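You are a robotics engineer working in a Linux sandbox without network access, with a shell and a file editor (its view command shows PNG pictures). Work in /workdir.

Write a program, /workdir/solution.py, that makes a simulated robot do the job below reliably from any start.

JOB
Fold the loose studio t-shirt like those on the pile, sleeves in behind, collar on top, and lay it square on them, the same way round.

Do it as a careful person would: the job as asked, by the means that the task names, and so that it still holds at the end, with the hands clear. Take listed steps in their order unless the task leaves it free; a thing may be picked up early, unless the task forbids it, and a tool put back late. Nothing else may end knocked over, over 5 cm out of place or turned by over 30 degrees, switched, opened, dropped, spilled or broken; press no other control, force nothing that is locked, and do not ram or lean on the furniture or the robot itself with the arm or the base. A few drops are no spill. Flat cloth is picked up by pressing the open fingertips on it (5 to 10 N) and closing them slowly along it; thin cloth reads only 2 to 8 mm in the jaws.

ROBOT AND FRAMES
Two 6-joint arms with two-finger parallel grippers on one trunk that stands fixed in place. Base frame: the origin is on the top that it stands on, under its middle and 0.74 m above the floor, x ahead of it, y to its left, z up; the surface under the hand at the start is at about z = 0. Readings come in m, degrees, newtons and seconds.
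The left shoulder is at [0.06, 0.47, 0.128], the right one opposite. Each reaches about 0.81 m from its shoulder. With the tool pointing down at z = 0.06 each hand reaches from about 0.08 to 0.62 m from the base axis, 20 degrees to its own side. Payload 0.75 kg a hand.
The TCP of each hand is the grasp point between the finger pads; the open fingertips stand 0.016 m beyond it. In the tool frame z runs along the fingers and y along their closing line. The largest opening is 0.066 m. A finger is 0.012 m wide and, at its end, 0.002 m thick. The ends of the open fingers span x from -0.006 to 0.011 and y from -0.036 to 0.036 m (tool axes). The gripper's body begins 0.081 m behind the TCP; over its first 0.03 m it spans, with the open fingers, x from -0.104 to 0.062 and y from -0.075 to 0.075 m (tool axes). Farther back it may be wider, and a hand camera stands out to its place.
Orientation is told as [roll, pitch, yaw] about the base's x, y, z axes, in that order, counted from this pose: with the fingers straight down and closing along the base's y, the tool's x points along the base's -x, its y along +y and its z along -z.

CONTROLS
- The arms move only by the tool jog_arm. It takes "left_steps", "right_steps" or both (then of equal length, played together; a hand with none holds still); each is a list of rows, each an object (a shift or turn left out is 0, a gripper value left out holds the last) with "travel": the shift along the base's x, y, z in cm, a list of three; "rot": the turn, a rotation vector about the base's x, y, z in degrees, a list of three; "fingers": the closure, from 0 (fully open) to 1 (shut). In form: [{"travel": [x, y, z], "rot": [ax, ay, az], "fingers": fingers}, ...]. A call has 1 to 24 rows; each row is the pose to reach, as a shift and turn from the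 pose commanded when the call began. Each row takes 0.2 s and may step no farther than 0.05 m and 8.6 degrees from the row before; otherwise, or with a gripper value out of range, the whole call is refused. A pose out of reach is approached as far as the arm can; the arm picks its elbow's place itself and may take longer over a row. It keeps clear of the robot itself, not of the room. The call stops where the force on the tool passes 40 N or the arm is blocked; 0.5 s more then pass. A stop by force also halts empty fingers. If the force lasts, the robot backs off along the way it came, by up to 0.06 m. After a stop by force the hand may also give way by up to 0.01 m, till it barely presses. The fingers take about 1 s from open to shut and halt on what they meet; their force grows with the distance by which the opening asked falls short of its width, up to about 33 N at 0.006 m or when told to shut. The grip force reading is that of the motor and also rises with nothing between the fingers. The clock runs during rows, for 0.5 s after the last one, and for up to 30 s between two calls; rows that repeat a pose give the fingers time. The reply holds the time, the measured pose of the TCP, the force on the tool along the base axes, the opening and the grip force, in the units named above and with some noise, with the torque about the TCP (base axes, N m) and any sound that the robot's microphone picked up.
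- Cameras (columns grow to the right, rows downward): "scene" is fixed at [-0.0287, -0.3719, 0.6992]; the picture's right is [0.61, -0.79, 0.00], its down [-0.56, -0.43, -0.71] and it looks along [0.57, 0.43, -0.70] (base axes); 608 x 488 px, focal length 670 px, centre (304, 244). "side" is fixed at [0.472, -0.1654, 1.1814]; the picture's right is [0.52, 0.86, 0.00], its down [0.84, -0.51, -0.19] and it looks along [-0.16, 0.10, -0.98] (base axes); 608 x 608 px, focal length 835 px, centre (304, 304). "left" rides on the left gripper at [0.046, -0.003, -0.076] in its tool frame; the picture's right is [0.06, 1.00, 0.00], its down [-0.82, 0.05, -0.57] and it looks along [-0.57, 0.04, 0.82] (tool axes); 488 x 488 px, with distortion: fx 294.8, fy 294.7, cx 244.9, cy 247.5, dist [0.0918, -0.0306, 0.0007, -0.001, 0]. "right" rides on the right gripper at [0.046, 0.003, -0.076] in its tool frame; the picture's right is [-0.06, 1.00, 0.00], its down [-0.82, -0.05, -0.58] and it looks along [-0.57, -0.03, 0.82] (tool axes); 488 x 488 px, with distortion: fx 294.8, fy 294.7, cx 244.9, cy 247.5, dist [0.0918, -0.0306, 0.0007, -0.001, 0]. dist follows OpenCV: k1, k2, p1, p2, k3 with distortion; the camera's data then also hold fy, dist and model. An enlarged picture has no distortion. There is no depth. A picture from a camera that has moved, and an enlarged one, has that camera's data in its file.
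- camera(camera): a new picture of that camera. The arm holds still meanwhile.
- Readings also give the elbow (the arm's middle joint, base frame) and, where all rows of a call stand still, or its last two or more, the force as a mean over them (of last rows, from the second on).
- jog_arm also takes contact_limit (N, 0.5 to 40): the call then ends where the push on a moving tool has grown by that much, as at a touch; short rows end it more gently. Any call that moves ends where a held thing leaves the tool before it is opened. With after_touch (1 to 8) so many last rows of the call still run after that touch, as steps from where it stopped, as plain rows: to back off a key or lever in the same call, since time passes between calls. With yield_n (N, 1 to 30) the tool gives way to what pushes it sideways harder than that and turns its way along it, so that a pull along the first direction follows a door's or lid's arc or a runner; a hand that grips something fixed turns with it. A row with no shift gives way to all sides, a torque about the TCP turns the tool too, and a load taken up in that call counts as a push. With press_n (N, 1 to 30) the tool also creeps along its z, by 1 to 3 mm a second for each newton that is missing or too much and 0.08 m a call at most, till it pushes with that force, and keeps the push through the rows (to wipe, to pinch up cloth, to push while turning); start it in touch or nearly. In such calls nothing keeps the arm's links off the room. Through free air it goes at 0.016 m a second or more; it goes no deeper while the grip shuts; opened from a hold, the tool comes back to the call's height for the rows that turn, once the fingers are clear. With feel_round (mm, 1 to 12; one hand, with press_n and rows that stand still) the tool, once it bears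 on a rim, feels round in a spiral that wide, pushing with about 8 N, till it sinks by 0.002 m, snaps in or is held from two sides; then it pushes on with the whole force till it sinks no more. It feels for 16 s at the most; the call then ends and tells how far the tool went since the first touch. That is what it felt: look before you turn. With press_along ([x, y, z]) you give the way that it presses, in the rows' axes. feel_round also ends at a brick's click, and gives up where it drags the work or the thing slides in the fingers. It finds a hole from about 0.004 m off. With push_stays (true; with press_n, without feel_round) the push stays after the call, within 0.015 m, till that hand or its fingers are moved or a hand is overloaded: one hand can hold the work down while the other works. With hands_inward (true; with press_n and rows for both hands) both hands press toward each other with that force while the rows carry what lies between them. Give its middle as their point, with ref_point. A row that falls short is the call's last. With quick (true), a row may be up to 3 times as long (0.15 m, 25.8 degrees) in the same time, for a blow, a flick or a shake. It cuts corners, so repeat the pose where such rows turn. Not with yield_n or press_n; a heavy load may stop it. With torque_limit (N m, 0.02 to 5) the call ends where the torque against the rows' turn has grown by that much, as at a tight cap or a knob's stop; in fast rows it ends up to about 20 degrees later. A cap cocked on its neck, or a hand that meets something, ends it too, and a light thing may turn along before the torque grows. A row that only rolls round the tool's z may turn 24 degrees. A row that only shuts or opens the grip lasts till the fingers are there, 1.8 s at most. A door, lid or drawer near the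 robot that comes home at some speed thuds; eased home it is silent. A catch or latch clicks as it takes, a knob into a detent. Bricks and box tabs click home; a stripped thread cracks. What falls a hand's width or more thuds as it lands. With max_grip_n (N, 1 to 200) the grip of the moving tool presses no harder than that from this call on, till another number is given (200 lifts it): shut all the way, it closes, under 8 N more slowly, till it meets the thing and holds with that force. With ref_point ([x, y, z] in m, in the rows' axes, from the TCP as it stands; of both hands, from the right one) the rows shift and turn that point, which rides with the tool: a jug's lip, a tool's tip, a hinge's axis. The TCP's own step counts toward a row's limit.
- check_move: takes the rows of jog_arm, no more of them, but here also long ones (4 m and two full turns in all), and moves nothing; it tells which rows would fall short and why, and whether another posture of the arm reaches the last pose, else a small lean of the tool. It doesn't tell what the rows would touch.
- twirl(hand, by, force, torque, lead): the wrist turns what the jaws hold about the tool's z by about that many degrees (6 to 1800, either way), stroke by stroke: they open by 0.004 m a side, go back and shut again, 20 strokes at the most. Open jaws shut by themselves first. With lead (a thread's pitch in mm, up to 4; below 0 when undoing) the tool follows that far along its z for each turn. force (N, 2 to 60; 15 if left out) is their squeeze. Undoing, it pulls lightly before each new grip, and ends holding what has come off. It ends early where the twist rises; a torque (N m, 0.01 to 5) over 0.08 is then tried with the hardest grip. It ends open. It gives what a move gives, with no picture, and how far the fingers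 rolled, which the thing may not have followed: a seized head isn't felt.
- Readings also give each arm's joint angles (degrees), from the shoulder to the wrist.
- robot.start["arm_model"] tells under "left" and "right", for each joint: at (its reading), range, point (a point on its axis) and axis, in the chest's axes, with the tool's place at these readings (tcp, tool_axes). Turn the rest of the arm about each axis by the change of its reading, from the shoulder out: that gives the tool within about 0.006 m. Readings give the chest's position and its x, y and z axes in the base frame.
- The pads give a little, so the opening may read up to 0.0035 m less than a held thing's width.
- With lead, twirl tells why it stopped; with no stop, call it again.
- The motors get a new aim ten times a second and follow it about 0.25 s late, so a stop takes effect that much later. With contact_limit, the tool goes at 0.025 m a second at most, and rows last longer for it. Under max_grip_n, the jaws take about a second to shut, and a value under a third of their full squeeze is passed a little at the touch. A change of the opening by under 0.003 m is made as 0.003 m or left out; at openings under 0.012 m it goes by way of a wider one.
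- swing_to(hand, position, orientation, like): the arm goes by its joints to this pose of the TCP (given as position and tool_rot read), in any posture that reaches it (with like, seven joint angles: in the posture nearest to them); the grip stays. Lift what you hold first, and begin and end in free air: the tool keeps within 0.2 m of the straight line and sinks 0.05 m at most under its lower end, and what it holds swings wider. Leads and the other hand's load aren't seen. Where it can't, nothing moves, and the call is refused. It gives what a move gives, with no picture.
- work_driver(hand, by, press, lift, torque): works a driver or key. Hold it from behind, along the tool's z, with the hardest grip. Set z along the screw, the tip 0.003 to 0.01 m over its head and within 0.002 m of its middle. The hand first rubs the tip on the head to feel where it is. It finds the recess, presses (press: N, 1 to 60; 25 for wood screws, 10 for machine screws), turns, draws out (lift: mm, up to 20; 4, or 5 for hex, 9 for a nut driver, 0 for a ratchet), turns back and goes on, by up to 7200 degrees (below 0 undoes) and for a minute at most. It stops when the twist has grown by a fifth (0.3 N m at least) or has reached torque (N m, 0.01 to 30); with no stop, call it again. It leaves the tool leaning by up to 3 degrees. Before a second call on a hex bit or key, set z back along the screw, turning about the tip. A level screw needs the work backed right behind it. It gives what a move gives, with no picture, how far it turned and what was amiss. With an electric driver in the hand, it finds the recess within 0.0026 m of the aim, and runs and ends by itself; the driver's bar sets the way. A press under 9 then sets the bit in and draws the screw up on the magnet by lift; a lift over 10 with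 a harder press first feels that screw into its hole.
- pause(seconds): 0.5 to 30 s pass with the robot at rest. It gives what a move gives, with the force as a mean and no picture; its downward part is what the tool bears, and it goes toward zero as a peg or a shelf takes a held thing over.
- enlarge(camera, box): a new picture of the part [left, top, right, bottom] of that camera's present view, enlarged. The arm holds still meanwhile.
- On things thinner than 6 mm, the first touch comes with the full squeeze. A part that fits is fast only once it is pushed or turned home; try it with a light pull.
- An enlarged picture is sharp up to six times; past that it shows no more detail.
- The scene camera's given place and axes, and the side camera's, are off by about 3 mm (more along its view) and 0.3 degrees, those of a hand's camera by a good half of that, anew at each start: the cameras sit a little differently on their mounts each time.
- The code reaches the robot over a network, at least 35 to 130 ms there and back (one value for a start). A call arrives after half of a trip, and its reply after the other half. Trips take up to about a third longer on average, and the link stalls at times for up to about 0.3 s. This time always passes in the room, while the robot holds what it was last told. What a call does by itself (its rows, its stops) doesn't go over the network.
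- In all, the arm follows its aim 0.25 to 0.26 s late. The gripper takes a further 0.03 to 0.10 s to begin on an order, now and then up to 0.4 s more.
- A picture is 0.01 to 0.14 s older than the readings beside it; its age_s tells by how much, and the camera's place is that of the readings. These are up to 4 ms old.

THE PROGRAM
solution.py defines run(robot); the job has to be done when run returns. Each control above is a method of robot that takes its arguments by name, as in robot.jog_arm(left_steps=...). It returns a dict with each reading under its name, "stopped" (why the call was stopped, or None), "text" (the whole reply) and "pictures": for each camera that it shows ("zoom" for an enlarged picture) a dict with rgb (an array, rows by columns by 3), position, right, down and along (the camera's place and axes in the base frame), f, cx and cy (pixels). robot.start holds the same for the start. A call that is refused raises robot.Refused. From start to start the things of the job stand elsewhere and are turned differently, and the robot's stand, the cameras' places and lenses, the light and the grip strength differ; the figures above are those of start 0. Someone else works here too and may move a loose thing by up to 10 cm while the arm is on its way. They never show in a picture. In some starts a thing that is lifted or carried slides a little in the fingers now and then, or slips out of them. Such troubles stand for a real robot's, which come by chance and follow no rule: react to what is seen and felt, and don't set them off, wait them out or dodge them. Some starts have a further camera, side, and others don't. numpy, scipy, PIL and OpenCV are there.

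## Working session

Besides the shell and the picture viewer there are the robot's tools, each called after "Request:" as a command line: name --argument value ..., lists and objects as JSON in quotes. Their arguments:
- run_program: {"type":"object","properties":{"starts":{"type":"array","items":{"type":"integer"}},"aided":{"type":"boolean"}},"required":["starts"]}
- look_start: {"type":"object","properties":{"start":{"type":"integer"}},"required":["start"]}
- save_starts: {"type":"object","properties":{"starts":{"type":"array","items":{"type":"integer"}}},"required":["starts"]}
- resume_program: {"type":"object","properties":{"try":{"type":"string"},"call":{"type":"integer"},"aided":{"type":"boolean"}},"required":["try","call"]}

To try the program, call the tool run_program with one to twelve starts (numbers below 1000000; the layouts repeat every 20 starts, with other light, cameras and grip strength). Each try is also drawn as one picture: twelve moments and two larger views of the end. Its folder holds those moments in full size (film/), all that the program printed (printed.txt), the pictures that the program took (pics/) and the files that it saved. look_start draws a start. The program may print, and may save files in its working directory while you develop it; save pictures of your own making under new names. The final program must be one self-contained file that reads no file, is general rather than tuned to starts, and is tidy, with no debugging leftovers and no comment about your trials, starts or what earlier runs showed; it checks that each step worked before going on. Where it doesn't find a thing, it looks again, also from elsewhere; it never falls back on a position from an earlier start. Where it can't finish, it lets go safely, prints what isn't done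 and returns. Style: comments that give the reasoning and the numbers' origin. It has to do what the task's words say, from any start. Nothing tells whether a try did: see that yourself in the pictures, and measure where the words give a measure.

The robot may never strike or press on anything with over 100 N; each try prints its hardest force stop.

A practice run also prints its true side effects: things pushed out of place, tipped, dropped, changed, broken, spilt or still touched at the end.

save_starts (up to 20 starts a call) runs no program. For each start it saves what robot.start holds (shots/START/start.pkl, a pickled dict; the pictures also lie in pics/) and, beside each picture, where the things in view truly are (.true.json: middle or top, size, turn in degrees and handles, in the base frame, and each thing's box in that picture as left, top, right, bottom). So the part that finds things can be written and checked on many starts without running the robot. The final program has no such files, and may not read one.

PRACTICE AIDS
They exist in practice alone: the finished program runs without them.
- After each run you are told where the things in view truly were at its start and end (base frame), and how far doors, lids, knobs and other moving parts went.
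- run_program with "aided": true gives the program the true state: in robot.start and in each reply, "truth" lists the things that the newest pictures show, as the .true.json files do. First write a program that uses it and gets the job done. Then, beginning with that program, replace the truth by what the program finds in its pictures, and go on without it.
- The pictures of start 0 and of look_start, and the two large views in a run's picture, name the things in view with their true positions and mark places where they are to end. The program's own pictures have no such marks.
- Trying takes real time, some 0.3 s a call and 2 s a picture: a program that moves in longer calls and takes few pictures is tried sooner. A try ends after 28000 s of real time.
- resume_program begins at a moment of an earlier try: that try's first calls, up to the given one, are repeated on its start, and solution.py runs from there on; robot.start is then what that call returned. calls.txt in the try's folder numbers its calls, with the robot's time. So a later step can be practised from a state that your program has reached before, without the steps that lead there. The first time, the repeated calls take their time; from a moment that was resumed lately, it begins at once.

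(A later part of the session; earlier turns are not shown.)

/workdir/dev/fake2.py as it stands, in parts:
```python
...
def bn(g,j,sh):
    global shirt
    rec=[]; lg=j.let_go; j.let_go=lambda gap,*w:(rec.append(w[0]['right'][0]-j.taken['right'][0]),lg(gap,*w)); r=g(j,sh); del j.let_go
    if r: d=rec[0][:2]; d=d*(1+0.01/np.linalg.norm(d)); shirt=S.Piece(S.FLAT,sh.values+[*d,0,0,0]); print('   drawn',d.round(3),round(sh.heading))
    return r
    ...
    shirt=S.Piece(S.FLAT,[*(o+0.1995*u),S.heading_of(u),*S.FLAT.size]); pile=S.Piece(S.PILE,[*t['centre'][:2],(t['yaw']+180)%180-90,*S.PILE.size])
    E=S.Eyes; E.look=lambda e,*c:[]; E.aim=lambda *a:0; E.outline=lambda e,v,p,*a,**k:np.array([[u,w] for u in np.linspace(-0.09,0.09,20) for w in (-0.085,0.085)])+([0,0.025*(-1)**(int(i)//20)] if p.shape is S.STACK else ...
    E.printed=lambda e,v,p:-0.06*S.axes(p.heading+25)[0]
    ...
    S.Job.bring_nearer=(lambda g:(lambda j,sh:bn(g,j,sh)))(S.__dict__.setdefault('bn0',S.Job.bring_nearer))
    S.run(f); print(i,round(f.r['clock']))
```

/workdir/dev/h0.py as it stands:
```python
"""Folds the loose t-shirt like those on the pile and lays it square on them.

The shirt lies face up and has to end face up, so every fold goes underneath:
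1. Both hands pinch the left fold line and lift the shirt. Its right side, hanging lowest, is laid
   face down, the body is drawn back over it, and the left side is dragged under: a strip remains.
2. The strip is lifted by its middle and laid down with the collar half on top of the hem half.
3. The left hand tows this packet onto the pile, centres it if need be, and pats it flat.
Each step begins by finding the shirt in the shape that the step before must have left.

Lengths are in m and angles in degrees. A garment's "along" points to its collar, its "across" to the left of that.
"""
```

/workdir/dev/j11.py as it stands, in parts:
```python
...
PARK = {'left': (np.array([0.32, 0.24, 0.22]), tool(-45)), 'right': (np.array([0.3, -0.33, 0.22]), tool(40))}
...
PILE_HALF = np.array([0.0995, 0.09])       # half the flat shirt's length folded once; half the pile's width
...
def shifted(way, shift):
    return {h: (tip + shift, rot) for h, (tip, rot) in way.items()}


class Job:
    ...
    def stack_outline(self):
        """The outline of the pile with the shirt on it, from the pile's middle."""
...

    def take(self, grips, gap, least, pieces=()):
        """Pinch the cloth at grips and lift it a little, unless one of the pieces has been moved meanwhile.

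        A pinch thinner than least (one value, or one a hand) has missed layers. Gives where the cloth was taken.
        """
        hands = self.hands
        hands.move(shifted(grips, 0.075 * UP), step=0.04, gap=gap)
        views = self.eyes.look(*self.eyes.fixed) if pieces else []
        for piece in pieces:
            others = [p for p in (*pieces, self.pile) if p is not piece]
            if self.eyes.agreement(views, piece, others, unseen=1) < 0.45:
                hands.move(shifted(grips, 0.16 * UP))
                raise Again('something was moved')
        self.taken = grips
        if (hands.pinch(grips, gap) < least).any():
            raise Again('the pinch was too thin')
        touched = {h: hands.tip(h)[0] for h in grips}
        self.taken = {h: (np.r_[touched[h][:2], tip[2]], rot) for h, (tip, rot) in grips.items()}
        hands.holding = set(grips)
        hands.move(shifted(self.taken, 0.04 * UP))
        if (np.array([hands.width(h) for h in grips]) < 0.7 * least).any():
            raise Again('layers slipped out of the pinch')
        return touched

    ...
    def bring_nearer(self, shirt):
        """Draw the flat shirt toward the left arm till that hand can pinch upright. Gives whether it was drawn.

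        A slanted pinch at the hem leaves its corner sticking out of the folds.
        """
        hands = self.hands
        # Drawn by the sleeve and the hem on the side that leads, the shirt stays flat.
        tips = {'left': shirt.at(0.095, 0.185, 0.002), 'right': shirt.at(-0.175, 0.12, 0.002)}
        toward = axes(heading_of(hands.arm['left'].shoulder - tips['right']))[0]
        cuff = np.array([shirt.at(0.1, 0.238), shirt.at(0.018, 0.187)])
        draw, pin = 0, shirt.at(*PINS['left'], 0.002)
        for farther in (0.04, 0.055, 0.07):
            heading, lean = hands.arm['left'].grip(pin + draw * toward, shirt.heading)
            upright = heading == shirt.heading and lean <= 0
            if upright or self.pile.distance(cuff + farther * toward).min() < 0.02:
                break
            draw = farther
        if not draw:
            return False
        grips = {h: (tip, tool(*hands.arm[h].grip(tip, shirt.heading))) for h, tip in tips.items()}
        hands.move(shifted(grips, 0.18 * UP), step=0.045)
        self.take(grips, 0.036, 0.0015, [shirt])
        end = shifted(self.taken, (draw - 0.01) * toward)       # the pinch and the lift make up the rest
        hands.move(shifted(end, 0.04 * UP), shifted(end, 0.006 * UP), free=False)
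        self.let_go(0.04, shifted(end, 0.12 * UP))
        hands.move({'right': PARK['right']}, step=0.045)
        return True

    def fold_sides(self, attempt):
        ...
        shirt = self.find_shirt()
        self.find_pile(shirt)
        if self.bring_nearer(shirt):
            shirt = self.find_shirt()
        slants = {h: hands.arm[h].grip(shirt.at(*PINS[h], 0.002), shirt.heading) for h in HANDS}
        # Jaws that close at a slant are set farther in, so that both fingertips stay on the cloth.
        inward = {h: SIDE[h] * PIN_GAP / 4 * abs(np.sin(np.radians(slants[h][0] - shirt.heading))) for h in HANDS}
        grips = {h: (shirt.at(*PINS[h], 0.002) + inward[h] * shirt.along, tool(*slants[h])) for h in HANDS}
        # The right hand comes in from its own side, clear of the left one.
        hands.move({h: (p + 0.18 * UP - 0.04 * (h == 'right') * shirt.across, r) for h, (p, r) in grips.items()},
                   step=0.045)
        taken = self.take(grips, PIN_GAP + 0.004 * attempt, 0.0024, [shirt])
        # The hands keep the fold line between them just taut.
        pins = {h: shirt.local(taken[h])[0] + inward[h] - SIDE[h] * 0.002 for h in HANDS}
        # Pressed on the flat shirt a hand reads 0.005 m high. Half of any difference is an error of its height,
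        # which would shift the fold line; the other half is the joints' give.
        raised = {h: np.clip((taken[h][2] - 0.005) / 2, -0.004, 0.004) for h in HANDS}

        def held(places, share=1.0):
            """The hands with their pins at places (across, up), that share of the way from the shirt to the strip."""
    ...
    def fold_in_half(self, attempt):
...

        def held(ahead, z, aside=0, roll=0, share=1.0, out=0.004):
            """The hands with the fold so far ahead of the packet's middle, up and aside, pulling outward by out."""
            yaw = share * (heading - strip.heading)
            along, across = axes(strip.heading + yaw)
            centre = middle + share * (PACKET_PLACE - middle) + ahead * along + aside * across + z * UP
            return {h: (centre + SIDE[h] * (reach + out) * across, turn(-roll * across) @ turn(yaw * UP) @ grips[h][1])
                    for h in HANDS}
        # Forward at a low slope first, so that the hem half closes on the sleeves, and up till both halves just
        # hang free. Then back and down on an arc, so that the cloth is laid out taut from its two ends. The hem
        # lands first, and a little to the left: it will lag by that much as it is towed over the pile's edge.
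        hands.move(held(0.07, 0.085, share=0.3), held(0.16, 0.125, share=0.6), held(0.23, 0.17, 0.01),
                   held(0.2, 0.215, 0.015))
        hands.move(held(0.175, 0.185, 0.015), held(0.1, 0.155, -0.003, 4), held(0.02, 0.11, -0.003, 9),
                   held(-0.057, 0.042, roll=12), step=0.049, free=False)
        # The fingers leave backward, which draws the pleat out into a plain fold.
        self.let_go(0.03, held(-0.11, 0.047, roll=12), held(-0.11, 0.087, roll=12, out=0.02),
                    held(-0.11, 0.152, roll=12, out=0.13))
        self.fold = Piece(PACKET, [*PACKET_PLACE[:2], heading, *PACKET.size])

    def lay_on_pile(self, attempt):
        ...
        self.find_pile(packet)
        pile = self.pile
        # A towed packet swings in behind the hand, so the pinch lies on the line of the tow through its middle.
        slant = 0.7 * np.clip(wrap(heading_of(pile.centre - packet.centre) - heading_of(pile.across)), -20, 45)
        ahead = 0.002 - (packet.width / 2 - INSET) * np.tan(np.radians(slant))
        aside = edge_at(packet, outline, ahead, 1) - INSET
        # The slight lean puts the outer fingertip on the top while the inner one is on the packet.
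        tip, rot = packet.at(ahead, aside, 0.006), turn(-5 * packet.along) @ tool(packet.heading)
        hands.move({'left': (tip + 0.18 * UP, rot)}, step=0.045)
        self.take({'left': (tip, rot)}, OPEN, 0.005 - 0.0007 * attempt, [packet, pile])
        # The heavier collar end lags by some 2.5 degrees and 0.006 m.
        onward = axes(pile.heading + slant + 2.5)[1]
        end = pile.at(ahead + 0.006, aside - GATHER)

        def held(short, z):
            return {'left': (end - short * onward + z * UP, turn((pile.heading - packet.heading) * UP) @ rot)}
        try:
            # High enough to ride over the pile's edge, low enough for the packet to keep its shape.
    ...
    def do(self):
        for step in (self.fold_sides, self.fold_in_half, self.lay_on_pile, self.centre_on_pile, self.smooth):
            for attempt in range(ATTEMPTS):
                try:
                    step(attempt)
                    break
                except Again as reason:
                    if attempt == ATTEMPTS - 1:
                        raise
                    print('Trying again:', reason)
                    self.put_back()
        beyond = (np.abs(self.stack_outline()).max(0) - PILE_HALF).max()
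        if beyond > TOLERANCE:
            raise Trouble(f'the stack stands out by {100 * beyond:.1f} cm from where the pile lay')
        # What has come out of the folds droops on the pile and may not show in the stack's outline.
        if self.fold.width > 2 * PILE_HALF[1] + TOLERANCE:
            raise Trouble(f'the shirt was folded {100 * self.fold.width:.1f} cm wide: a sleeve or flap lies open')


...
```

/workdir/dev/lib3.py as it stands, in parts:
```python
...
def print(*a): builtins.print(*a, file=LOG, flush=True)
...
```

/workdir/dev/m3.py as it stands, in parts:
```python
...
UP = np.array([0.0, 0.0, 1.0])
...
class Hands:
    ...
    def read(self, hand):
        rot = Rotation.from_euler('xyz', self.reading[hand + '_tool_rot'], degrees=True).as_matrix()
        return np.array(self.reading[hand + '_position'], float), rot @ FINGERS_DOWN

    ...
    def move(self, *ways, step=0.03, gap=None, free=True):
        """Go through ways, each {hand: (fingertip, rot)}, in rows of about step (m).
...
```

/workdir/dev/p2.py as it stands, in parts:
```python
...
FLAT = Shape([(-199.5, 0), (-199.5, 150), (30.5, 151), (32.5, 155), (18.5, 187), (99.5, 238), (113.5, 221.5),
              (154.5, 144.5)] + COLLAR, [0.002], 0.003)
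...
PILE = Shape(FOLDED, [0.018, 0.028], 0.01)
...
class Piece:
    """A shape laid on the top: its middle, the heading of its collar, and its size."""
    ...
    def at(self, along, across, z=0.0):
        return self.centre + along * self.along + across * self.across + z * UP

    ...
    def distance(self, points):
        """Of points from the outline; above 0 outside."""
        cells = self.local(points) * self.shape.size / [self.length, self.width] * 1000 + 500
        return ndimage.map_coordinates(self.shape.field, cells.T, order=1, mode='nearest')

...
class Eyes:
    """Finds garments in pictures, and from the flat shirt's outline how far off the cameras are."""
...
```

```bash
cd /workdir/dev; cp j11.py j12.py; python3 - <<'E'
s=open('j12.py').read()
old=s[s.index("        # Forward at a low slope first"):s.index("        # The fingers leave backward")]
new='''        # The hem lands first, and a little to the left, since it will lag by that much as it is towed over the
        # pile's edge. The turn to the left brings part of that lead by itself, some 0.0005 m a degree.
        lead = 0.015 - 0.0005 * heading
        # Forward at a low slope first, so that the hem half closes on the sleeves, and up till both halves just
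        # hang free. Then back and down on an arc, so that the cloth is laid out taut from its two ends.
        hands.move(held(0.07, 0.085, share=0.3), held(0.16, 0.125, share=0.6), held(0.23, 0.17, lead * 2 / 3),
                   held(0.2, 0.215, lead))
        hands.move(held(0.175, 0.185, lead), held(0.1, 0.155, -0.003, 4), held(0.02, 0.11, -0.003, 9),
                   held(-0.057, 0.042, roll=12), step=0.049, free=False)
'''
s=s.replace(old,new)
s=s.replace("""        beyond = (np.abs(self.stack_outline()).max(0) - PILE_HALF).max()
""","""        beyond = (np.abs(self.stack_outline()).max(0) - PILE_HALF).max()
        self.hands.move(PARK, step=0.045)
""")
open('j12.py','w').write(s)
s=open('fake2.py').read()
s=s.replace("""    E=S.Eyes;""","""    if int(i)>=1000:
        g=np.random.default_rng(int(i))
        while True:
            shirt=S.Piece(S.FLAT,[g.uniform(.29,.47),g.uniform(-.21,-.07),g.uniform(-15,25),*S.FLAT.size]); pile=S.Piece(S.PILE,[g.uniform(.13,.44),g.uniform(.15,.38),g.uniform(-36,38),*S.PILE.size])
            pts=np.array([pile.at(a,b) for a in np.linspace(-.1,.1,7) for b in np.linspace(-.09,.09,7)])
            if shirt.distance(pts).min()>0.01 and np.hypot(*(pts[:,:2]-[0.06,0.47]).T).min()>0.08 and np.hypot(*pts[:,:2].T).min()>0.07 and np.hypot(*pile.centre[:2])<0.52: break
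        f.i=f'{i} shirt {shirt.values[:3].round(2)} pile {pile.values[:3].round(2)}'
    E=S.Eyes;""").replace("print(i,round(f.r['clock']))","int(i)<1000 and print(i,round(f.r['clock']))").replace("; print('   drawn',d.round(3),round(sh.heading))","")
open('fake3.py','w').write(s)
E
./mk.sh h0.py m3.py p2.py j12.py dbg1.py; nproc; time (for k in 0 1 2 3; do OMP_NUM_THREADS=1 python3 fake3.py $(seq $((1000+k*25)) $((1024+k*25))) > /tmp/f3_$k.txt 2>&1 & done; wait); cat /tmp/f3_*.txt | cut -c1-200
```

```text
built
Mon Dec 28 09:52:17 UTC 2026
2
   1000 shirt [ 0.38 -0.13  3.84] pile [  0.19   0.27 -21.86] trunk left 0 [0.076 0.143 0.251]
   1007 shirt [ 0.3  -0.1  10.72] pile [ 0.19  0.29 30.25] trunk left 0 [0.055 0.151 0.251]
   1007 shirt [ 0.3  -0.1  10.72] pile [ 0.19  0.29 30.25] trunk left 10 [ 0.111 -0.054  0.176]
   1014 shirt [ 0.37 -0.13 20.92] pile [  0.44   0.27 -18.76] close 20 0.031 [0.219 0.021 0.202] [ 0.41  -0.07   0.264]
   1018 shirt [ 0.4  -0.15 19.86] pile [ 0.38  0.27 14.06] close 20 0.04 [0.234 0.02  0.202] [ 0.432 -0.075  0.264]
   1022 shirt [ 0.29 -0.08  8.59] pile [ 0.33  0.27 18.95] trunk left 0 [ 0.1   -0.033  0.089]
   1022 shirt [ 0.29 -0.08  8.59] pile [ 0.33  0.27 18.95] trunk left 10 [ 0.1   -0.034  0.058]
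   1026 shirt [ 0.32 -0.13 -7.22] pile [0.14 0.28 0.35] trunk left 0 [0.049 0.147 0.258]
   1028 shirt [ 0.47 -0.15 11.36] pile [  0.21   0.26 -16.35] close 0 0.022 [0.429 0.076 0.215] [ 0.28  -0.111  0.209]
   1030 shirt [ 0.33 -0.21 17.51] pile [ 0.31  0.38 15.4 ] trunk right 10 [ 0.122 -0.087  0.047]
   1030 shirt [ 0.33 -0.21 17.51] pile [ 0.31  0.38 15.4 ] trunk left 30 [ 0.143 -0.052  0.184]
   1031 shirt [ 0.3  -0.17 19.12] pile [  0.13   0.2  -24.45] trunk right 10 [ 0.097 -0.088  0.053]
   1031 shirt [ 0.3  -0.17 19.12] pile [  0.13   0.2  -24.45] trunk left 20 [ 0.105 -0.103  0.193]
   1031 shirt [ 0.3  -0.17 19.12] pile [  0.13   0.2  -24.45] trunk left 30 [ 0.101 -0.1    0.054]
   1034 shirt [ 0.31 -0.19  5.5 ] pile [ 0.34  0.36 34.61] close 20 0.026 [0.185 0.016 0.203] [ 0.337 -0.12   0.258]
   1034 shirt [ 0.31 -0.19  5.5 ] pile [ 0.34  0.36 34.61] trunk left 20 [ 0.116 -0.091  0.195]
   1034 shirt [ 0.31 -0.19  5.5 ] pile [ 0.34  0.36 34.61] trunk left 30 [ 0.116 -0.089  0.157]
   1041 shirt [ 0.45 -0.15 20.35] pile [0.27 0.3  1.09] close 20 0.033 [0.264 0.014 0.204] [ 0.482 -0.061  0.258]
   1043 shirt [ 0.32 -0.2   0.93] pile [0.4  0.18 7.67] trunk left 10 [0.153 0.001 0.289]
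   1046 shirt [ 0.35 -0.19 19.11] pile [  0.23   0.28 -12.84] close 20 0.034 [ 0.185 -0.039  0.198] [ 0.432 -0.078  0.241]
   1050 shirt [ 0.38 -0.17 24.84] pile [ 0.16  0.22 21.61] close 20 0.019 [ 0.217 -0.015  0.2  ] [ 0.425 -0.061  0.254]
   1051 shirt [ 0.4  -0.09 19.71] pile [  0.16   0.28 -13.54] trunk left 0 [0.071 0.142 0.263]
   1053 shirt [ 0.4  -0.11 22.05] pile [ 0.18  0.33 36.02] joint left 100 [0.092 0.278 0.328] [ 84. -19.  92.  -3. 122. 122.]
   1058 shirt [ 0.3  -0.19  4.  ] pile [ 0.37  0.26 29.8 ] close 20 0.021 [0.182 0.019 0.203] [ 0.331 -0.124  0.258]
   1062 shirt [ 0.41 -0.19 15.57] pile [  0.24   0.36 -33.48] close 20 0.038 [0.238 0.004 0.203] [ 0.45  -0.098  0.258]
   1071 shirt [ 0.31 -0.16 18.36] pile [ 0.27  0.27 25.44] trunk right 10 [ 0.11  -0.082  0.052]
   1071 shirt [ 0.31 -0.16 18.36] pile [ 0.27  0.27 25.44] trunk left 20 [ 0.115 -0.104  0.194]
   1071 shirt [ 0.31 -0.16 18.36] pile [ 0.27  0.27 25.44] trunk left 30 [ 0.114 -0.09   0.103]
   1072 shirt [ 0.38 -0.11 20.48] pile [0.27 0.27 1.94] close 20 0.039 [0.228 0.031 0.203] [ 0.425 -0.06   0.265]
   1076 shirt [ 0.36 -0.18 18.71] pile [ 0.29  0.32 16.34] close 20 0.039 [0.21  0.011 0.202] [ 0.4   -0.096  0.265]
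   1079 shirt [ 0.46 -0.08 23.62] pile [0.23 0.28 4.87] close 20 0.035 [0.267 0.014 0.2  ] [ 0.508 -0.005  0.24 ]
   1079 shirt [ 0.46 -0.08 23.62] pile [0.23 0.28 4.87] close 30 0.038 [ 0.248 -0.048  0.056] [0.544 0.086 0.051]
   1081 shirt [ 0.41 -0.19 23.02] pile [ 0.42  0.29 16.39] close 20 0.028 [ 0.233 -0.047  0.2  ] [ 0.47  -0.066  0.241]
   1084 shirt [ 0.4  -0.19 23.87] pile [  0.38   0.33 -32.02] trunk left 30 [ 0.169 -0.022  0.23 ]
   1087 shirt [ 0.38 -0.2   1.99] pile [ 0.14  0.27 24.05] close 0 0.036 [0.345 0.043 0.222] [ 0.225 -0.146  0.21 ]
   1087 shirt [ 0.38 -0.2   1.99] pile [ 0.14  0.27 24.05] joint left 130 [-0.006  0.342  0.243] [137. -20. 116. -17. 120.  99.]
   1089 shirt [ 0.39 -0.16 18.86] pile [ 0.24  0.25 23.85] close 20 0.034 [0.233 0.017 0.202] [ 0.429 -0.084  0.264]
   1091 shirt [ 0.42 -0.18 -1.57] pile [0.19 0.31 5.16] close 0 0.011 [0.427 0.04  0.21 ] [ 0.257 -0.1    0.208]
   1095 shirt [ 0.39 -0.09 21.04] pile [ 0.21  0.22 33.19] close 0 0.038 [ 0.207 -0.019  0.225] [ 0.465 -0.073  0.213]
   1096 shirt [ 0.32 -0.13 -9.46] pile [0.16 0.25 4.15] trunk left 0 [0.06  0.114 0.24 ]
   1098 shirt [ 0.38 -0.16 21.56] pile [ 0.3   0.32 31.97] close 20 0.03 [0.225 0.019 0.202] [ 0.417 -0.069  0.264]
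real	2m31.200s
user	4m57.810s
sys	0m0.981s
```

```bash
cd /workdir/dev; python3 - <<'E'
s=open('j12.py').read()
s=s.replace('''    def take(self, grips, gap, least, pieces=()):''','''    def approach(self, grips):
        """Go to well above grips. The hand that goes farther ahead moves first, so that it needn't pass the other."""
        for h in sorted(grips, key=lambda h: -grips[h][0][0]):
            self.hands.move(shifted({h: grips[h]}, 0.18 * UP), step=0.045)

    def take(self, grips, gap, least, pieces=()):''')
s=s.replace('''        hands.move(shifted(grips, 0.18 * UP), step=0.045)
        self.take(grips, 0.036''','''        self.approach(grips)
        self.take(grips, 0.036''')
s=s.replace('''        # The right hand comes in from its own side, clear of the left one.
        hands.move({h: (p + 0.18 * UP - 0.04 * (h == 'right') * shirt.across, r) for h, (p, r) in grips.items()},
                   step=0.045)
''','''        self.approach(grips)
''')
s=s.replace('''        hands.move({'left': (tip + 0.18 * UP, rot)}, step=0.045)
''','''        self.approach({'left': (tip, rot)})
''')
open('j12.py','w').write(s)
E
cat > ns.py <<'E'


_ei = Eyes.__init__
def _noside(e, robot, hands):
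    _ei(e, robot, hands)
    e.spread.pop('side'); e.error.pop('side'); e.fixed.remove('side')
Eyes.__init__ = _noside
E
diff j11.py j12.py; ./mk.sh h0.py m3.py p2.py j12.py dbg1.py ns.py; OMP_NUM_THREADS=1 python3 fake3.py 1014 1034 1050 1058 1079 1081 1091 1028 1087 1095 > /tmp/a.txt 2>&1 & OMP_NUM_THREADS=1 python3 fake2.py $(seq 0 19) | grep -v drawn | tr '\n' ';'; wait; cat /tmp/a.txt
```

```text
138a139,143
>     def approach(self, grips):
>         """Go to well above grips. The hand that goes farther ahead moves first, so that it needn't pass the other."""
>         for h in sorted(grips, key=lambda h: -grips[h][0][0]):
>             self.hands.move(shifted({h: grips[h]}, 0.18 * UP), step=0.045)
> 
202c207
<         hands.move(shifted(grips, 0.18 * UP), step=0.045)
---
>         self.approach(grips)
221,223c226
<         # The right hand comes in from its own side, clear of the left one.
<         hands.move({h: (p + 0.18 * UP - 0.04 * (h == 'right') * shirt.across, r) for h, (p, r) in grips.items()},
<                    step=0.045)
---
>         self.approach(grips)
278a282,284
>         # The hem lands first, and a little to the left, since it will lag by that much as it is towed over the
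>         # pile's edge. The turn to the left brings part of that lead by itself, some 0.0005 m a degree.
>         lead = 0.015 - 0.0005 * heading
280,284c286,289
<         # hang free. Then back and down on an arc, so that the cloth is laid out taut from its two ends. The hem
<         # lands first, and a little to the left: it will lag by that much as it is towed over the pile's edge.
<         hands.move(held(0.07, 0.085, share=0.3), held(0.16, 0.125, share=0.6), held(0.23, 0.17, 0.01),
<                    held(0.2, 0.215, 0.015))
<         hands.move(held(0.175, 0.185, 0.015), held(0.1, 0.155, -0.003, 4), held(0.02, 0.11, -0.003, 9),
---
>         # hang free. Then back and down on an arc, so that the cloth is laid out taut from its two ends.
>         hands.move(held(0.07, 0.085, share=0.3), held(0.16, 0.125, share=0.6), held(0.23, 0.17, lead * 2 / 3),
>                    held(0.2, 0.215, lead))
>         hands.move(held(0.175, 0.185, lead), held(0.1, 0.155, -0.003, 4), held(0.02, 0.11, -0.003, 9),
304c309
<         hands.move({'left': (tip + 0.18 * UP, rot)}, step=0.045)
---
>         self.approach({'left': (tip, rot)})
363a369
>         self.hands.move(PARK, step=0.045)
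built
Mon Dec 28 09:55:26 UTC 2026
0 128;1 106;2 114;3 107;4 106;5 108;   6 trunk left 10 [0.063 0.139 0.268];   6 joint left 110 [0.045 0.319 0.245] [113. -20. 114. -15. 118.  71.];6 117;7 126;8 112;9 128;10 130;11 128;12 127;13 130;14 108;15 112;16 110;17 110;18 127;19 127;   1014 shirt [ 0.37 -0.13 20.92] pile [  0.44   0.27 -18.76] close 30 0.039 [0.236 0.056 0.205] [0.469 0.04  0.205]
   1034 shirt [ 0.31 -0.19  5.5 ] pile [ 0.34  0.36 34.61] trunk left 30 [ 0.116 -0.091  0.195]
   1050 shirt [ 0.38 -0.17 24.84] pile [ 0.16  0.22 21.61] close 20 0.03 [0.284 0.139 0.212] [0.467 0.036 0.205]
   1079 shirt [ 0.46 -0.08 23.62] pile [0.23 0.28 4.87] close 30 0.04 [ 0.247 -0.046  0.09 ] [0.545 0.084 0.085]
   1081 shirt [ 0.41 -0.19 23.02] pile [ 0.42  0.29 16.39] close 30 0.038 [0.286 0.116 0.214] [0.5   0.013 0.205]
   1087 shirt [ 0.38 -0.2   1.99] pile [ 0.14  0.27 24.05] joint left 130 [-0.006  0.342  0.243] [137. -20. 116. -17. 120.  99.]
   1095 shirt [ 0.39 -0.09 21.04] pile [ 0.21  0.22 33.19] close 0 0.036 [ 0.2   -0.09   0.197] [0.495 0.036 0.208]
   1095 shirt [ 0.39 -0.09 21.04] pile [ 0.21  0.22 33.19] close 10 0.037 [ 0.196 -0.086  0.18 ] [0.495 0.034 0.166]
```

Request:
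run_program --starts '[6144,6150,6151,6152,6156,6159,6149,6146,6140,6147,6142,6153]' --aided true

```text
start 6144: the program ran to its end; ended at 117 s after 77 calls; force stops 0; side effects: none; picture: runs/080_start6144/film.png
truly, at the start (base frame, m): blue studio t-shirt middle [0.379, -0.144, 0.002], its own corners (two of the hem, then the upper outer ends) [[0.163, -0.008, 0.002], [0.185, -0.309, 0.002], [0.496, -0.366, 0.003], [0.463, 0.093, 0.003]], the middle of its top edge [0.558, -0.13, 0.002], 100% lying open; folded blue t-shirt middle [0.168, 0.162, 0.03], turned -70.0 degrees; folded blue t-shirt middle [0.175, 0.161, 0.01], turned -73.0 degrees
truly, at the end (base frame, m): blue studio t-shirt middle [0.155, 0.161, 0.052], its own corners (two of the hem, then the upper outer ends) [[0.214, 0.274, 0.05], [0.26, 0.176, 0.051], [0.155, 0.214, 0.054], [0.2, 0.127, 0.054]], the middle of its top edge [0.245, 0.18, 0.051], 27% lying open; folded blue t-shirt middle [0.168, 0.162, 0.03], turned -70.0 degrees; folded blue t-shirt middle [0.175, 0.161, 0.01], turned -73.0 degrees
pinch 0.0032 0.0034
S 381 157
pinch 0.0063 0.0071
P 184 172
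pinch 0.0105
seen [-87  89 109 -78]
seen [-87  90 109 -79]

start 6150: the program ran to its end; ended at 149 s after 97 calls; force stops 0; side effects: none; picture: runs/080_start6150/film.png
truly, at the start (base frame, m): blue studio t-shirt middle [0.42, -0.146, 0.002], its own corners (two of the hem, then the upper outer ends) [[0.193, -0.032, 0.002], [0.242, -0.328, 0.002], [0.557, -0.357, 0.003], [0.481, 0.097, 0.003]], the middle of its top edge [0.597, -0.116, 0.002], 100% lying open; folded blue t-shirt middle [0.24, 0.257, 0.03], turned -55.0 degrees; folded blue t-shirt middle [0.247, 0.251, 0.01], turned -58.0 degrees
truly, at the end (base frame, m): blue studio t-shirt middle [0.237, 0.243, 0.052], its own corners (two of the hem, then the upper outer ends) [[0.3, 0.33, 0.055], [0.35, 0.27, 0.048], [0.198, 0.292, 0.053], [0.288, 0.229, 0.055]], the middle of its top edge [0.308, 0.296, 0.047], 27% lying open; folded blue t-shirt middle [0.24, 0.257, 0.03], turned -55.0 degrees; folded blue t-shirt middle [0.247, 0.251, 0.01], turned -58.0 degrees
pinch 0.0029 0.0022
pinch 0.0032 0.004
S 385 154
pinch 0.0072 0.0065
P 187 166
NOTE 120.8 stopped in row 5 (left hand): the held thing left the tool; the commanded pose i []
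pinch 0.0079
seen [-96  83  88 -90]
seen [-96  86  88 -86]

start 6151: the program ran to its end; ended at 142 s after 97 calls; force stops 0; side effects: none; picture: runs/080_start6151/film.png
truly, at the start (base frame, m): blue studio t-shirt middle [0.427, -0.15, 0.002], its own corners (two of the hem, then the upper outer ends) [[0.212, -0.014, 0.002], [0.233, -0.314, 0.003], [0.544, -0.372, 0.003], [0.512, 0.087, 0.003]], the middle of its top edge [0.607, -0.137, 0.002], 100% lying open; folded blue t-shirt middle [0.325, 0.23, 0.03], turned -65.0 degrees; folded blue t-shirt middle [0.332, 0.229, 0.01], turned -67.0 degrees
truly, at the end (base frame, m): blue studio t-shirt middle [0.313, 0.221, 0.054], its own corners (two of the hem, then the upper outer ends) [[0.393, 0.304, 0.047], [0.423, 0.243, 0.047], [0.294, 0.276, 0.065], [0.363, 0.184, 0.054]], the middle of its top edge [0.396, 0.247, 0.05], 25% lying open; folded blue t-shirt middle [0.325, 0.23, 0.03], turned -65.0 degrees; folded blue t-shirt middle [0.332, 0.229, 0.01], turned -67.0 degrees
pinch 0.0025 0.0031
pinch 0.0045 0.0028
S 387 154
pinch 0.0078 0.0076
P 192 159
pinch 0.0092
seen [-90  89  83 -83]
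seen [-90  91  83 -84]

start 6152: the program ran to its end; ended at 177 s after 107 calls; force stops 0; side effects: none; picture: runs/080_start6152/film.png
truly, at the start (base frame, m): blue studio t-shirt middle [0.37, -0.194, 0.002], its own corners (two of the hem, then the upper outer ends) [[0.149, -0.068, 0.002], [0.183, -0.368, 0.002], [0.496, -0.411, 0.003], [0.444, 0.046, 0.003]], the middle of its top edge [0.549, -0.174, 0.002], 100% lying open; folded blue t-shirt middle [0.264, 0.213, 0.03], turned -59.0 degrees; folded blue t-shirt middle [0.271, 0.21, 0.01], turned -62.0 degrees
truly, at the end (base frame, m): blue studio t-shirt middle [0.256, 0.207, 0.048], its own corners (two of the hem, then the upper outer ends) [[0.311, 0.31, 0.054], [0.351, 0.235, 0.044], [0.251, 0.263, 0.05], [0.302, 0.19, 0.048]], the middle of its top edge [0.355, 0.211, 0.066], 26% lying open; folded blue t-shirt middle [0.237, 0.272, 0.03], turned -61.0 degrees; folded blue t-shirt middle [0.257, 0.239, 0.01], turned -63.0 degrees
pinch 0.0027 0.0037
pinch 0.004 0.004
S 383 156
pinch 0.0058 0.0058
P 189 168
NOTE 128.0 stopped in row 6 (left hand): the held thing left the tool; the commanded pose i []
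pinch 0.0085
seen [-93  90 137 -82]
pinch 0.0069
seen [-95  85 149 -71]
Not done: the stack stands out by 5.9 cm from where the pile lay

start 6156: the program ran to its end; ended at 121 s after 77 calls; force stops 0; side effects: none; picture: runs/080_start6156/film.png
truly, at the start (base frame, m): blue studio t-shirt middle [0.35, -0.132, 0.002], its own corners (two of the hem, then the upper outer ends) [[0.133, 0.002, 0.002], [0.158, -0.298, 0.002], [0.469, -0.353, 0.003], [0.432, 0.106, 0.003]], the middle of its top edge [0.529, -0.117, 0.002], 100% lying open; folded blue t-shirt middle [0.325, 0.286, 0.03], turned -68.0 degrees; folded blue t-shirt middle [0.332, 0.287, 0.01], turned -70.0 degrees
truly, at the end (base frame, m): blue studio t-shirt middle [0.312, 0.284, 0.052], its own corners (two of the hem, then the upper outer ends) [[0.374, 0.405, 0.042], [0.421, 0.29, 0.049], [0.301, 0.336, 0.058], [0.356, 0.256, 0.066]], the middle of its top edge [0.4, 0.309, 0.049], 27% lying open; folded blue t-shirt middle [0.324, 0.287, 0.03], turned -68.0 degrees; folded blue t-shirt middle [0.332, 0.287, 0.01], turned -70.0 degrees
pinch 0.003 0.0036
S 384 151
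pinch 0.0067 0.0065
P 184 169
pinch 0.0086
seen [-88  90  89 -87]
seen [-89  88  90 -87]

start 6159: the program ran to its end; ended at 156 s after 95 calls; force stops 0; side effects: none; picture: runs/080_start6159/film.png
truly, at the start (base frame, m): blue studio t-shirt middle [0.433, -0.141, 0.002], its own corners (two of the hem, then the upper outer ends) [[0.216, -0.007, 0.002], [0.241, -0.307, 0.002], [0.552, -0.362, 0.003], [0.515, 0.097, 0.003]], the middle of its top edge [0.612, -0.126, 0.002], 100% lying open; folded blue t-shirt middle [0.299, 0.262, 0.03], turned -84.0 degrees; folded blue t-shirt middle [0.306, 0.259, 0.01], turned -87.0 degrees
truly, at the end (base frame, m): blue studio t-shirt middle [0.292, 0.265, 0.053], its own corners (two of the hem, then the upper outer ends) [[0.392, 0.289, 0.051], [0.405, 0.247, 0.048], [0.286, 0.326, 0.053], [0.33, 0.219, 0.056]], the middle of its top edge [0.373, 0.274, 0.06], 26% lying open; folded blue t-shirt middle [0.299, 0.262, 0.03], turned -84.0 degrees; folded blue t-shirt middle [0.306, 0.259, 0.01], turned -87.0 degrees
pinch 0.0019 0.0034
pinch 0.0029 0.0029
S 387 154
pinch 0.0072 0.0077
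P 194 157
pinch 0.0094
seen [-91  99  76 -92]
seen [-91 101  77 -92]

start 6149: the program ran to its end; ended at 147 s after 97 calls; force stops 0; side effects: none; picture: runs/080_start6149/film.png
truly, at the start (base frame, m): blue studio t-shirt middle [0.426, -0.149, 0.002], its own corners (two of the hem, then the upper outer ends) [[0.196, -0.039, 0.002], [0.252, -0.335, 0.002], [0.568, -0.357, 0.003], [0.482, 0.096, 0.003]], the middle of its top edge [0.603, -0.116, 0.002], 100% lying open; folded blue t-shirt middle [0.37, 0.262, 0.03], turned -85.0 degrees; folded blue t-shirt middle [0.377, 0.257, 0.01], turned -87.0 degrees
truly, at the end (base frame, m): blue studio t-shirt middle [0.356, 0.26, 0.052], its own corners (two of the hem, then the upper outer ends) [[0.457, 0.32, 0.051], [0.466, 0.225, 0.048], [0.366, 0.31, 0.056], [0.386, 0.21, 0.055]], the middle of its top edge [0.443, 0.263, 0.047], 27% lying open; folded blue t-shirt middle [0.37, 0.262, 0.03], turned -85.0 degrees; folded blue t-shirt middle [0.377, 0.257, 0.01], turned -87.0 degrees
pinch 0.0027 0.0032
pinch 0.004 0.004
S 385 156
pinch 0.0068 0.0061
P 192 170
pinch 0.009
seen [-92  96  80 -86]
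seen [-93  97  81 -86]

start 6146: the program ran to its end; ended at 130 s after 77 calls; force stops 0; side effects: none; picture: runs/080_start6146/film.png
truly, at the start (base frame, m): blue studio t-shirt middle [0.32, -0.099, 0.002], its own corners (two of the hem, then the upper outer ends) [[0.107, 0.04, 0.002], [0.124, -0.261, 0.003], [0.434, -0.323, 0.003], [0.407, 0.137, 0.003]], the middle of its top edge [0.5, -0.088, 0.002], 100% lying open; folded blue t-shirt middle [0.148, 0.265, 0.03], turned -81.0 degrees; folded blue t-shirt middle [0.155, 0.263, 0.01], turned -84.0 degrees
truly, at the end (base frame, m): blue studio t-shirt middle [0.148, 0.271, 0.053], its own corners (two of the hem, then the upper outer ends) [[0.251, 0.305, 0.05], [0.255, 0.241, 0.051], [0.151, 0.323, 0.061], [0.195, 0.237, 0.054]], the middle of its top edge [0.234, 0.285, 0.061], 28% lying open; folded blue t-shirt middle [0.148, 0.265, 0.03], turned -81.0 degrees; folded blue t-shirt middle [0.155, 0.263, 0.01], turned -84.0 degrees
pinch 0.0045 0.0042
S 382 154
pinch 0.0074 0.0064
P 184 171
NOTE 93.7 stopped in row 6 (left hand): the held thing left the tool; the commanded pose i []
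pinch 0.0102
seen [-98  86  90 -85]
seen [-97  86  90 -86]

start 6140: the program ran to its end; ended at 156 s after 97 calls; force stops 0; side effects: none; picture: runs/080_start6140/film.png
truly, at the start (base frame, m): blue studio t-shirt middle [0.431, -0.164, 0.002], its own corners (two of the hem, then the upper outer ends) [[0.192, -0.079, 0.002], [0.279, -0.367, 0.002], [0.595, -0.355, 0.003], [0.462, 0.086, 0.003]], the middle of its top edge [0.604, -0.112, 0.002], 100% lying open; folded blue t-shirt middle [0.231, 0.238, 0.03], turned -111.0 degrees; folded blue t-shirt middle [0.231, 0.229, 0.01], turned -114.0 degrees
truly, at the end (base frame, m): blue studio t-shirt middle [0.222, 0.248, 0.053], its own corners (two of the hem, then the upper outer ends) [[0.317, 0.214, 0.063], [0.277, 0.121, 0.047], [0.248, 0.299, 0.057], [0.249, 0.205, 0.059]], the middle of its top edge [0.306, 0.206, 0.065], 28% lying open; folded blue t-shirt middle [0.231, 0.238, 0.03], turned -111.0 degrees; folded blue t-shirt middle [0.231, 0.229, 0.01], turned -114.0 degrees
pinch 0.0042 0.0032
pinch 0.0046 0.0038
S 384 154
pinch 0.0066 0.0052
P 186 185
pinch 0.0112
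seen [ -92   88  105 -105]
seen [ -92   86  102 -104]

start 6147: the program ran to its end; ended at 159 s after 97 calls; force stops 0; side effects: none; picture: runs/080_start6147/film.png
truly, at the start (base frame, m): blue studio t-shirt middle [0.412, -0.194, 0.002], its own corners (two of the hem, then the upper outer ends) [[0.19, -0.07, 0.002], [0.227, -0.369, 0.002], [0.54, -0.41, 0.003], [0.483, 0.046, 0.003]], the middle of its top edge [0.591, -0.172, 0.002], 100% lying open; folded blue t-shirt middle [0.419, 0.239, 0.03], turned -92.0 degrees; folded blue t-shirt middle [0.425, 0.232, 0.01], turned -95.0 degrees
truly, at the end (base frame, m): blue studio t-shirt middle [0.411, 0.235, 0.051], its own corners (two of the hem, then the upper outer ends) [[0.516, 0.267, 0.048], [0.506, 0.167, 0.051], [0.423, 0.292, 0.053], [0.442, 0.19, 0.054]], the middle of its top edge [0.504, 0.24, 0.049], 29% lying open; folded blue t-shirt middle [0.419, 0.239, 0.03], turned -92.0 degrees; folded blue t-shirt middle [0.425, 0.232, 0.01], turned -95.0 degrees
pinch 0.0024 0.0036
pinch 0.0029 0.0043
S 389 153
pinch 0.007 0.007
P 189 166
NOTE 131.7 stopped in row 6 (left hand): the held thing left the tool; the commanded pose i []
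pinch 0.0082
seen [-94  90  79 -93]
seen [-94  93  82 -93]

start 6142: the program ran to its end; ended at 140 s after 77 calls; force stops 0; side effects: none; picture: runs/080_start6142/film.png
truly, at the start (base frame, m): blue studio t-shirt middle [0.302, -0.11, 0.002], its own corners (two of the hem, then the upper outer ends) [[0.106, 0.053, 0.002], [0.088, -0.248, 0.002], [0.388, -0.346, 0.003], [0.417, 0.113, 0.003]], the middle of its top edge [0.482, -0.121, 0.002], 100% lying open; folded blue t-shirt middle [0.308, 0.332, 0.03], turned -111.0 degrees; folded blue t-shirt middle [0.307, 0.323, 0.01], turned -113.0 degrees
truly, at the end (base frame, m): blue studio t-shirt middle [0.305, 0.336, 0.052], its own corners (two of the hem, then the upper outer ends) [[0.418, 0.343, 0.054], [0.387, 0.26, 0.052], [0.34, 0.34, 0.046], [0.326, 0.293, 0.054]], the middle of its top edge [0.388, 0.3, 0.05], 29% lying open; folded blue t-shirt middle [0.308, 0.332, 0.03], turned -111.0 degrees; folded blue t-shirt middle [0.307, 0.323, 0.01], turned -113.0 degrees
pinch 0.0041 0.0037
S 386 162
pinch 0.0078 0.007
P 189 186
pinch 0.0089
seen [-93 104  92 -98]
seen [-93 101  93 -98]

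start 6153: the program ran to its end; ended at 145 s after 97 calls; force stops 0; side effects: none; picture: runs/080_start6153/film.png
truly, at the start (base frame, m): blue studio t-shirt middle [0.398, -0.153, 0.002], its own corners (two of the hem, then the upper outer ends) [[0.187, -0.01, 0.002], [0.199, -0.311, 0.002], [0.507, -0.379, 0.003], [0.49, 0.081, 0.003]], the middle of its top edge [0.578, -0.146, 0.002], 100% lying open; folded blue t-shirt middle [0.223, 0.242, 0.03], turned -113.0 degrees; folded blue t-shirt middle [0.222, 0.233, 0.01], turned -116.0 degrees
truly, at the end (base frame, m): blue studio t-shirt middle [0.207, 0.246, 0.053], its own corners (two of the hem, then the upper outer ends) [[0.318, 0.223, 0.053], [0.297, 0.178, 0.056], [0.242, 0.299, 0.054], [0.212, 0.19, 0.055]], the middle of its top edge [0.281, 0.204, 0.061], 26% lying open; folded blue t-shirt middle [0.223, 0.242, 0.03], turned -113.0 degrees; folded blue t-shirt middle [0.222, 0.233, 0.01], turned -116.0 degrees
pinch 0.0029 0.0032
pinch 0.0043 0.0043
S 389 152
pinch 0.0076 0.0068
P 195 168
pinch 0.0108
seen [-91  92  89 -92]
seen [-90  92  81 -91]
```

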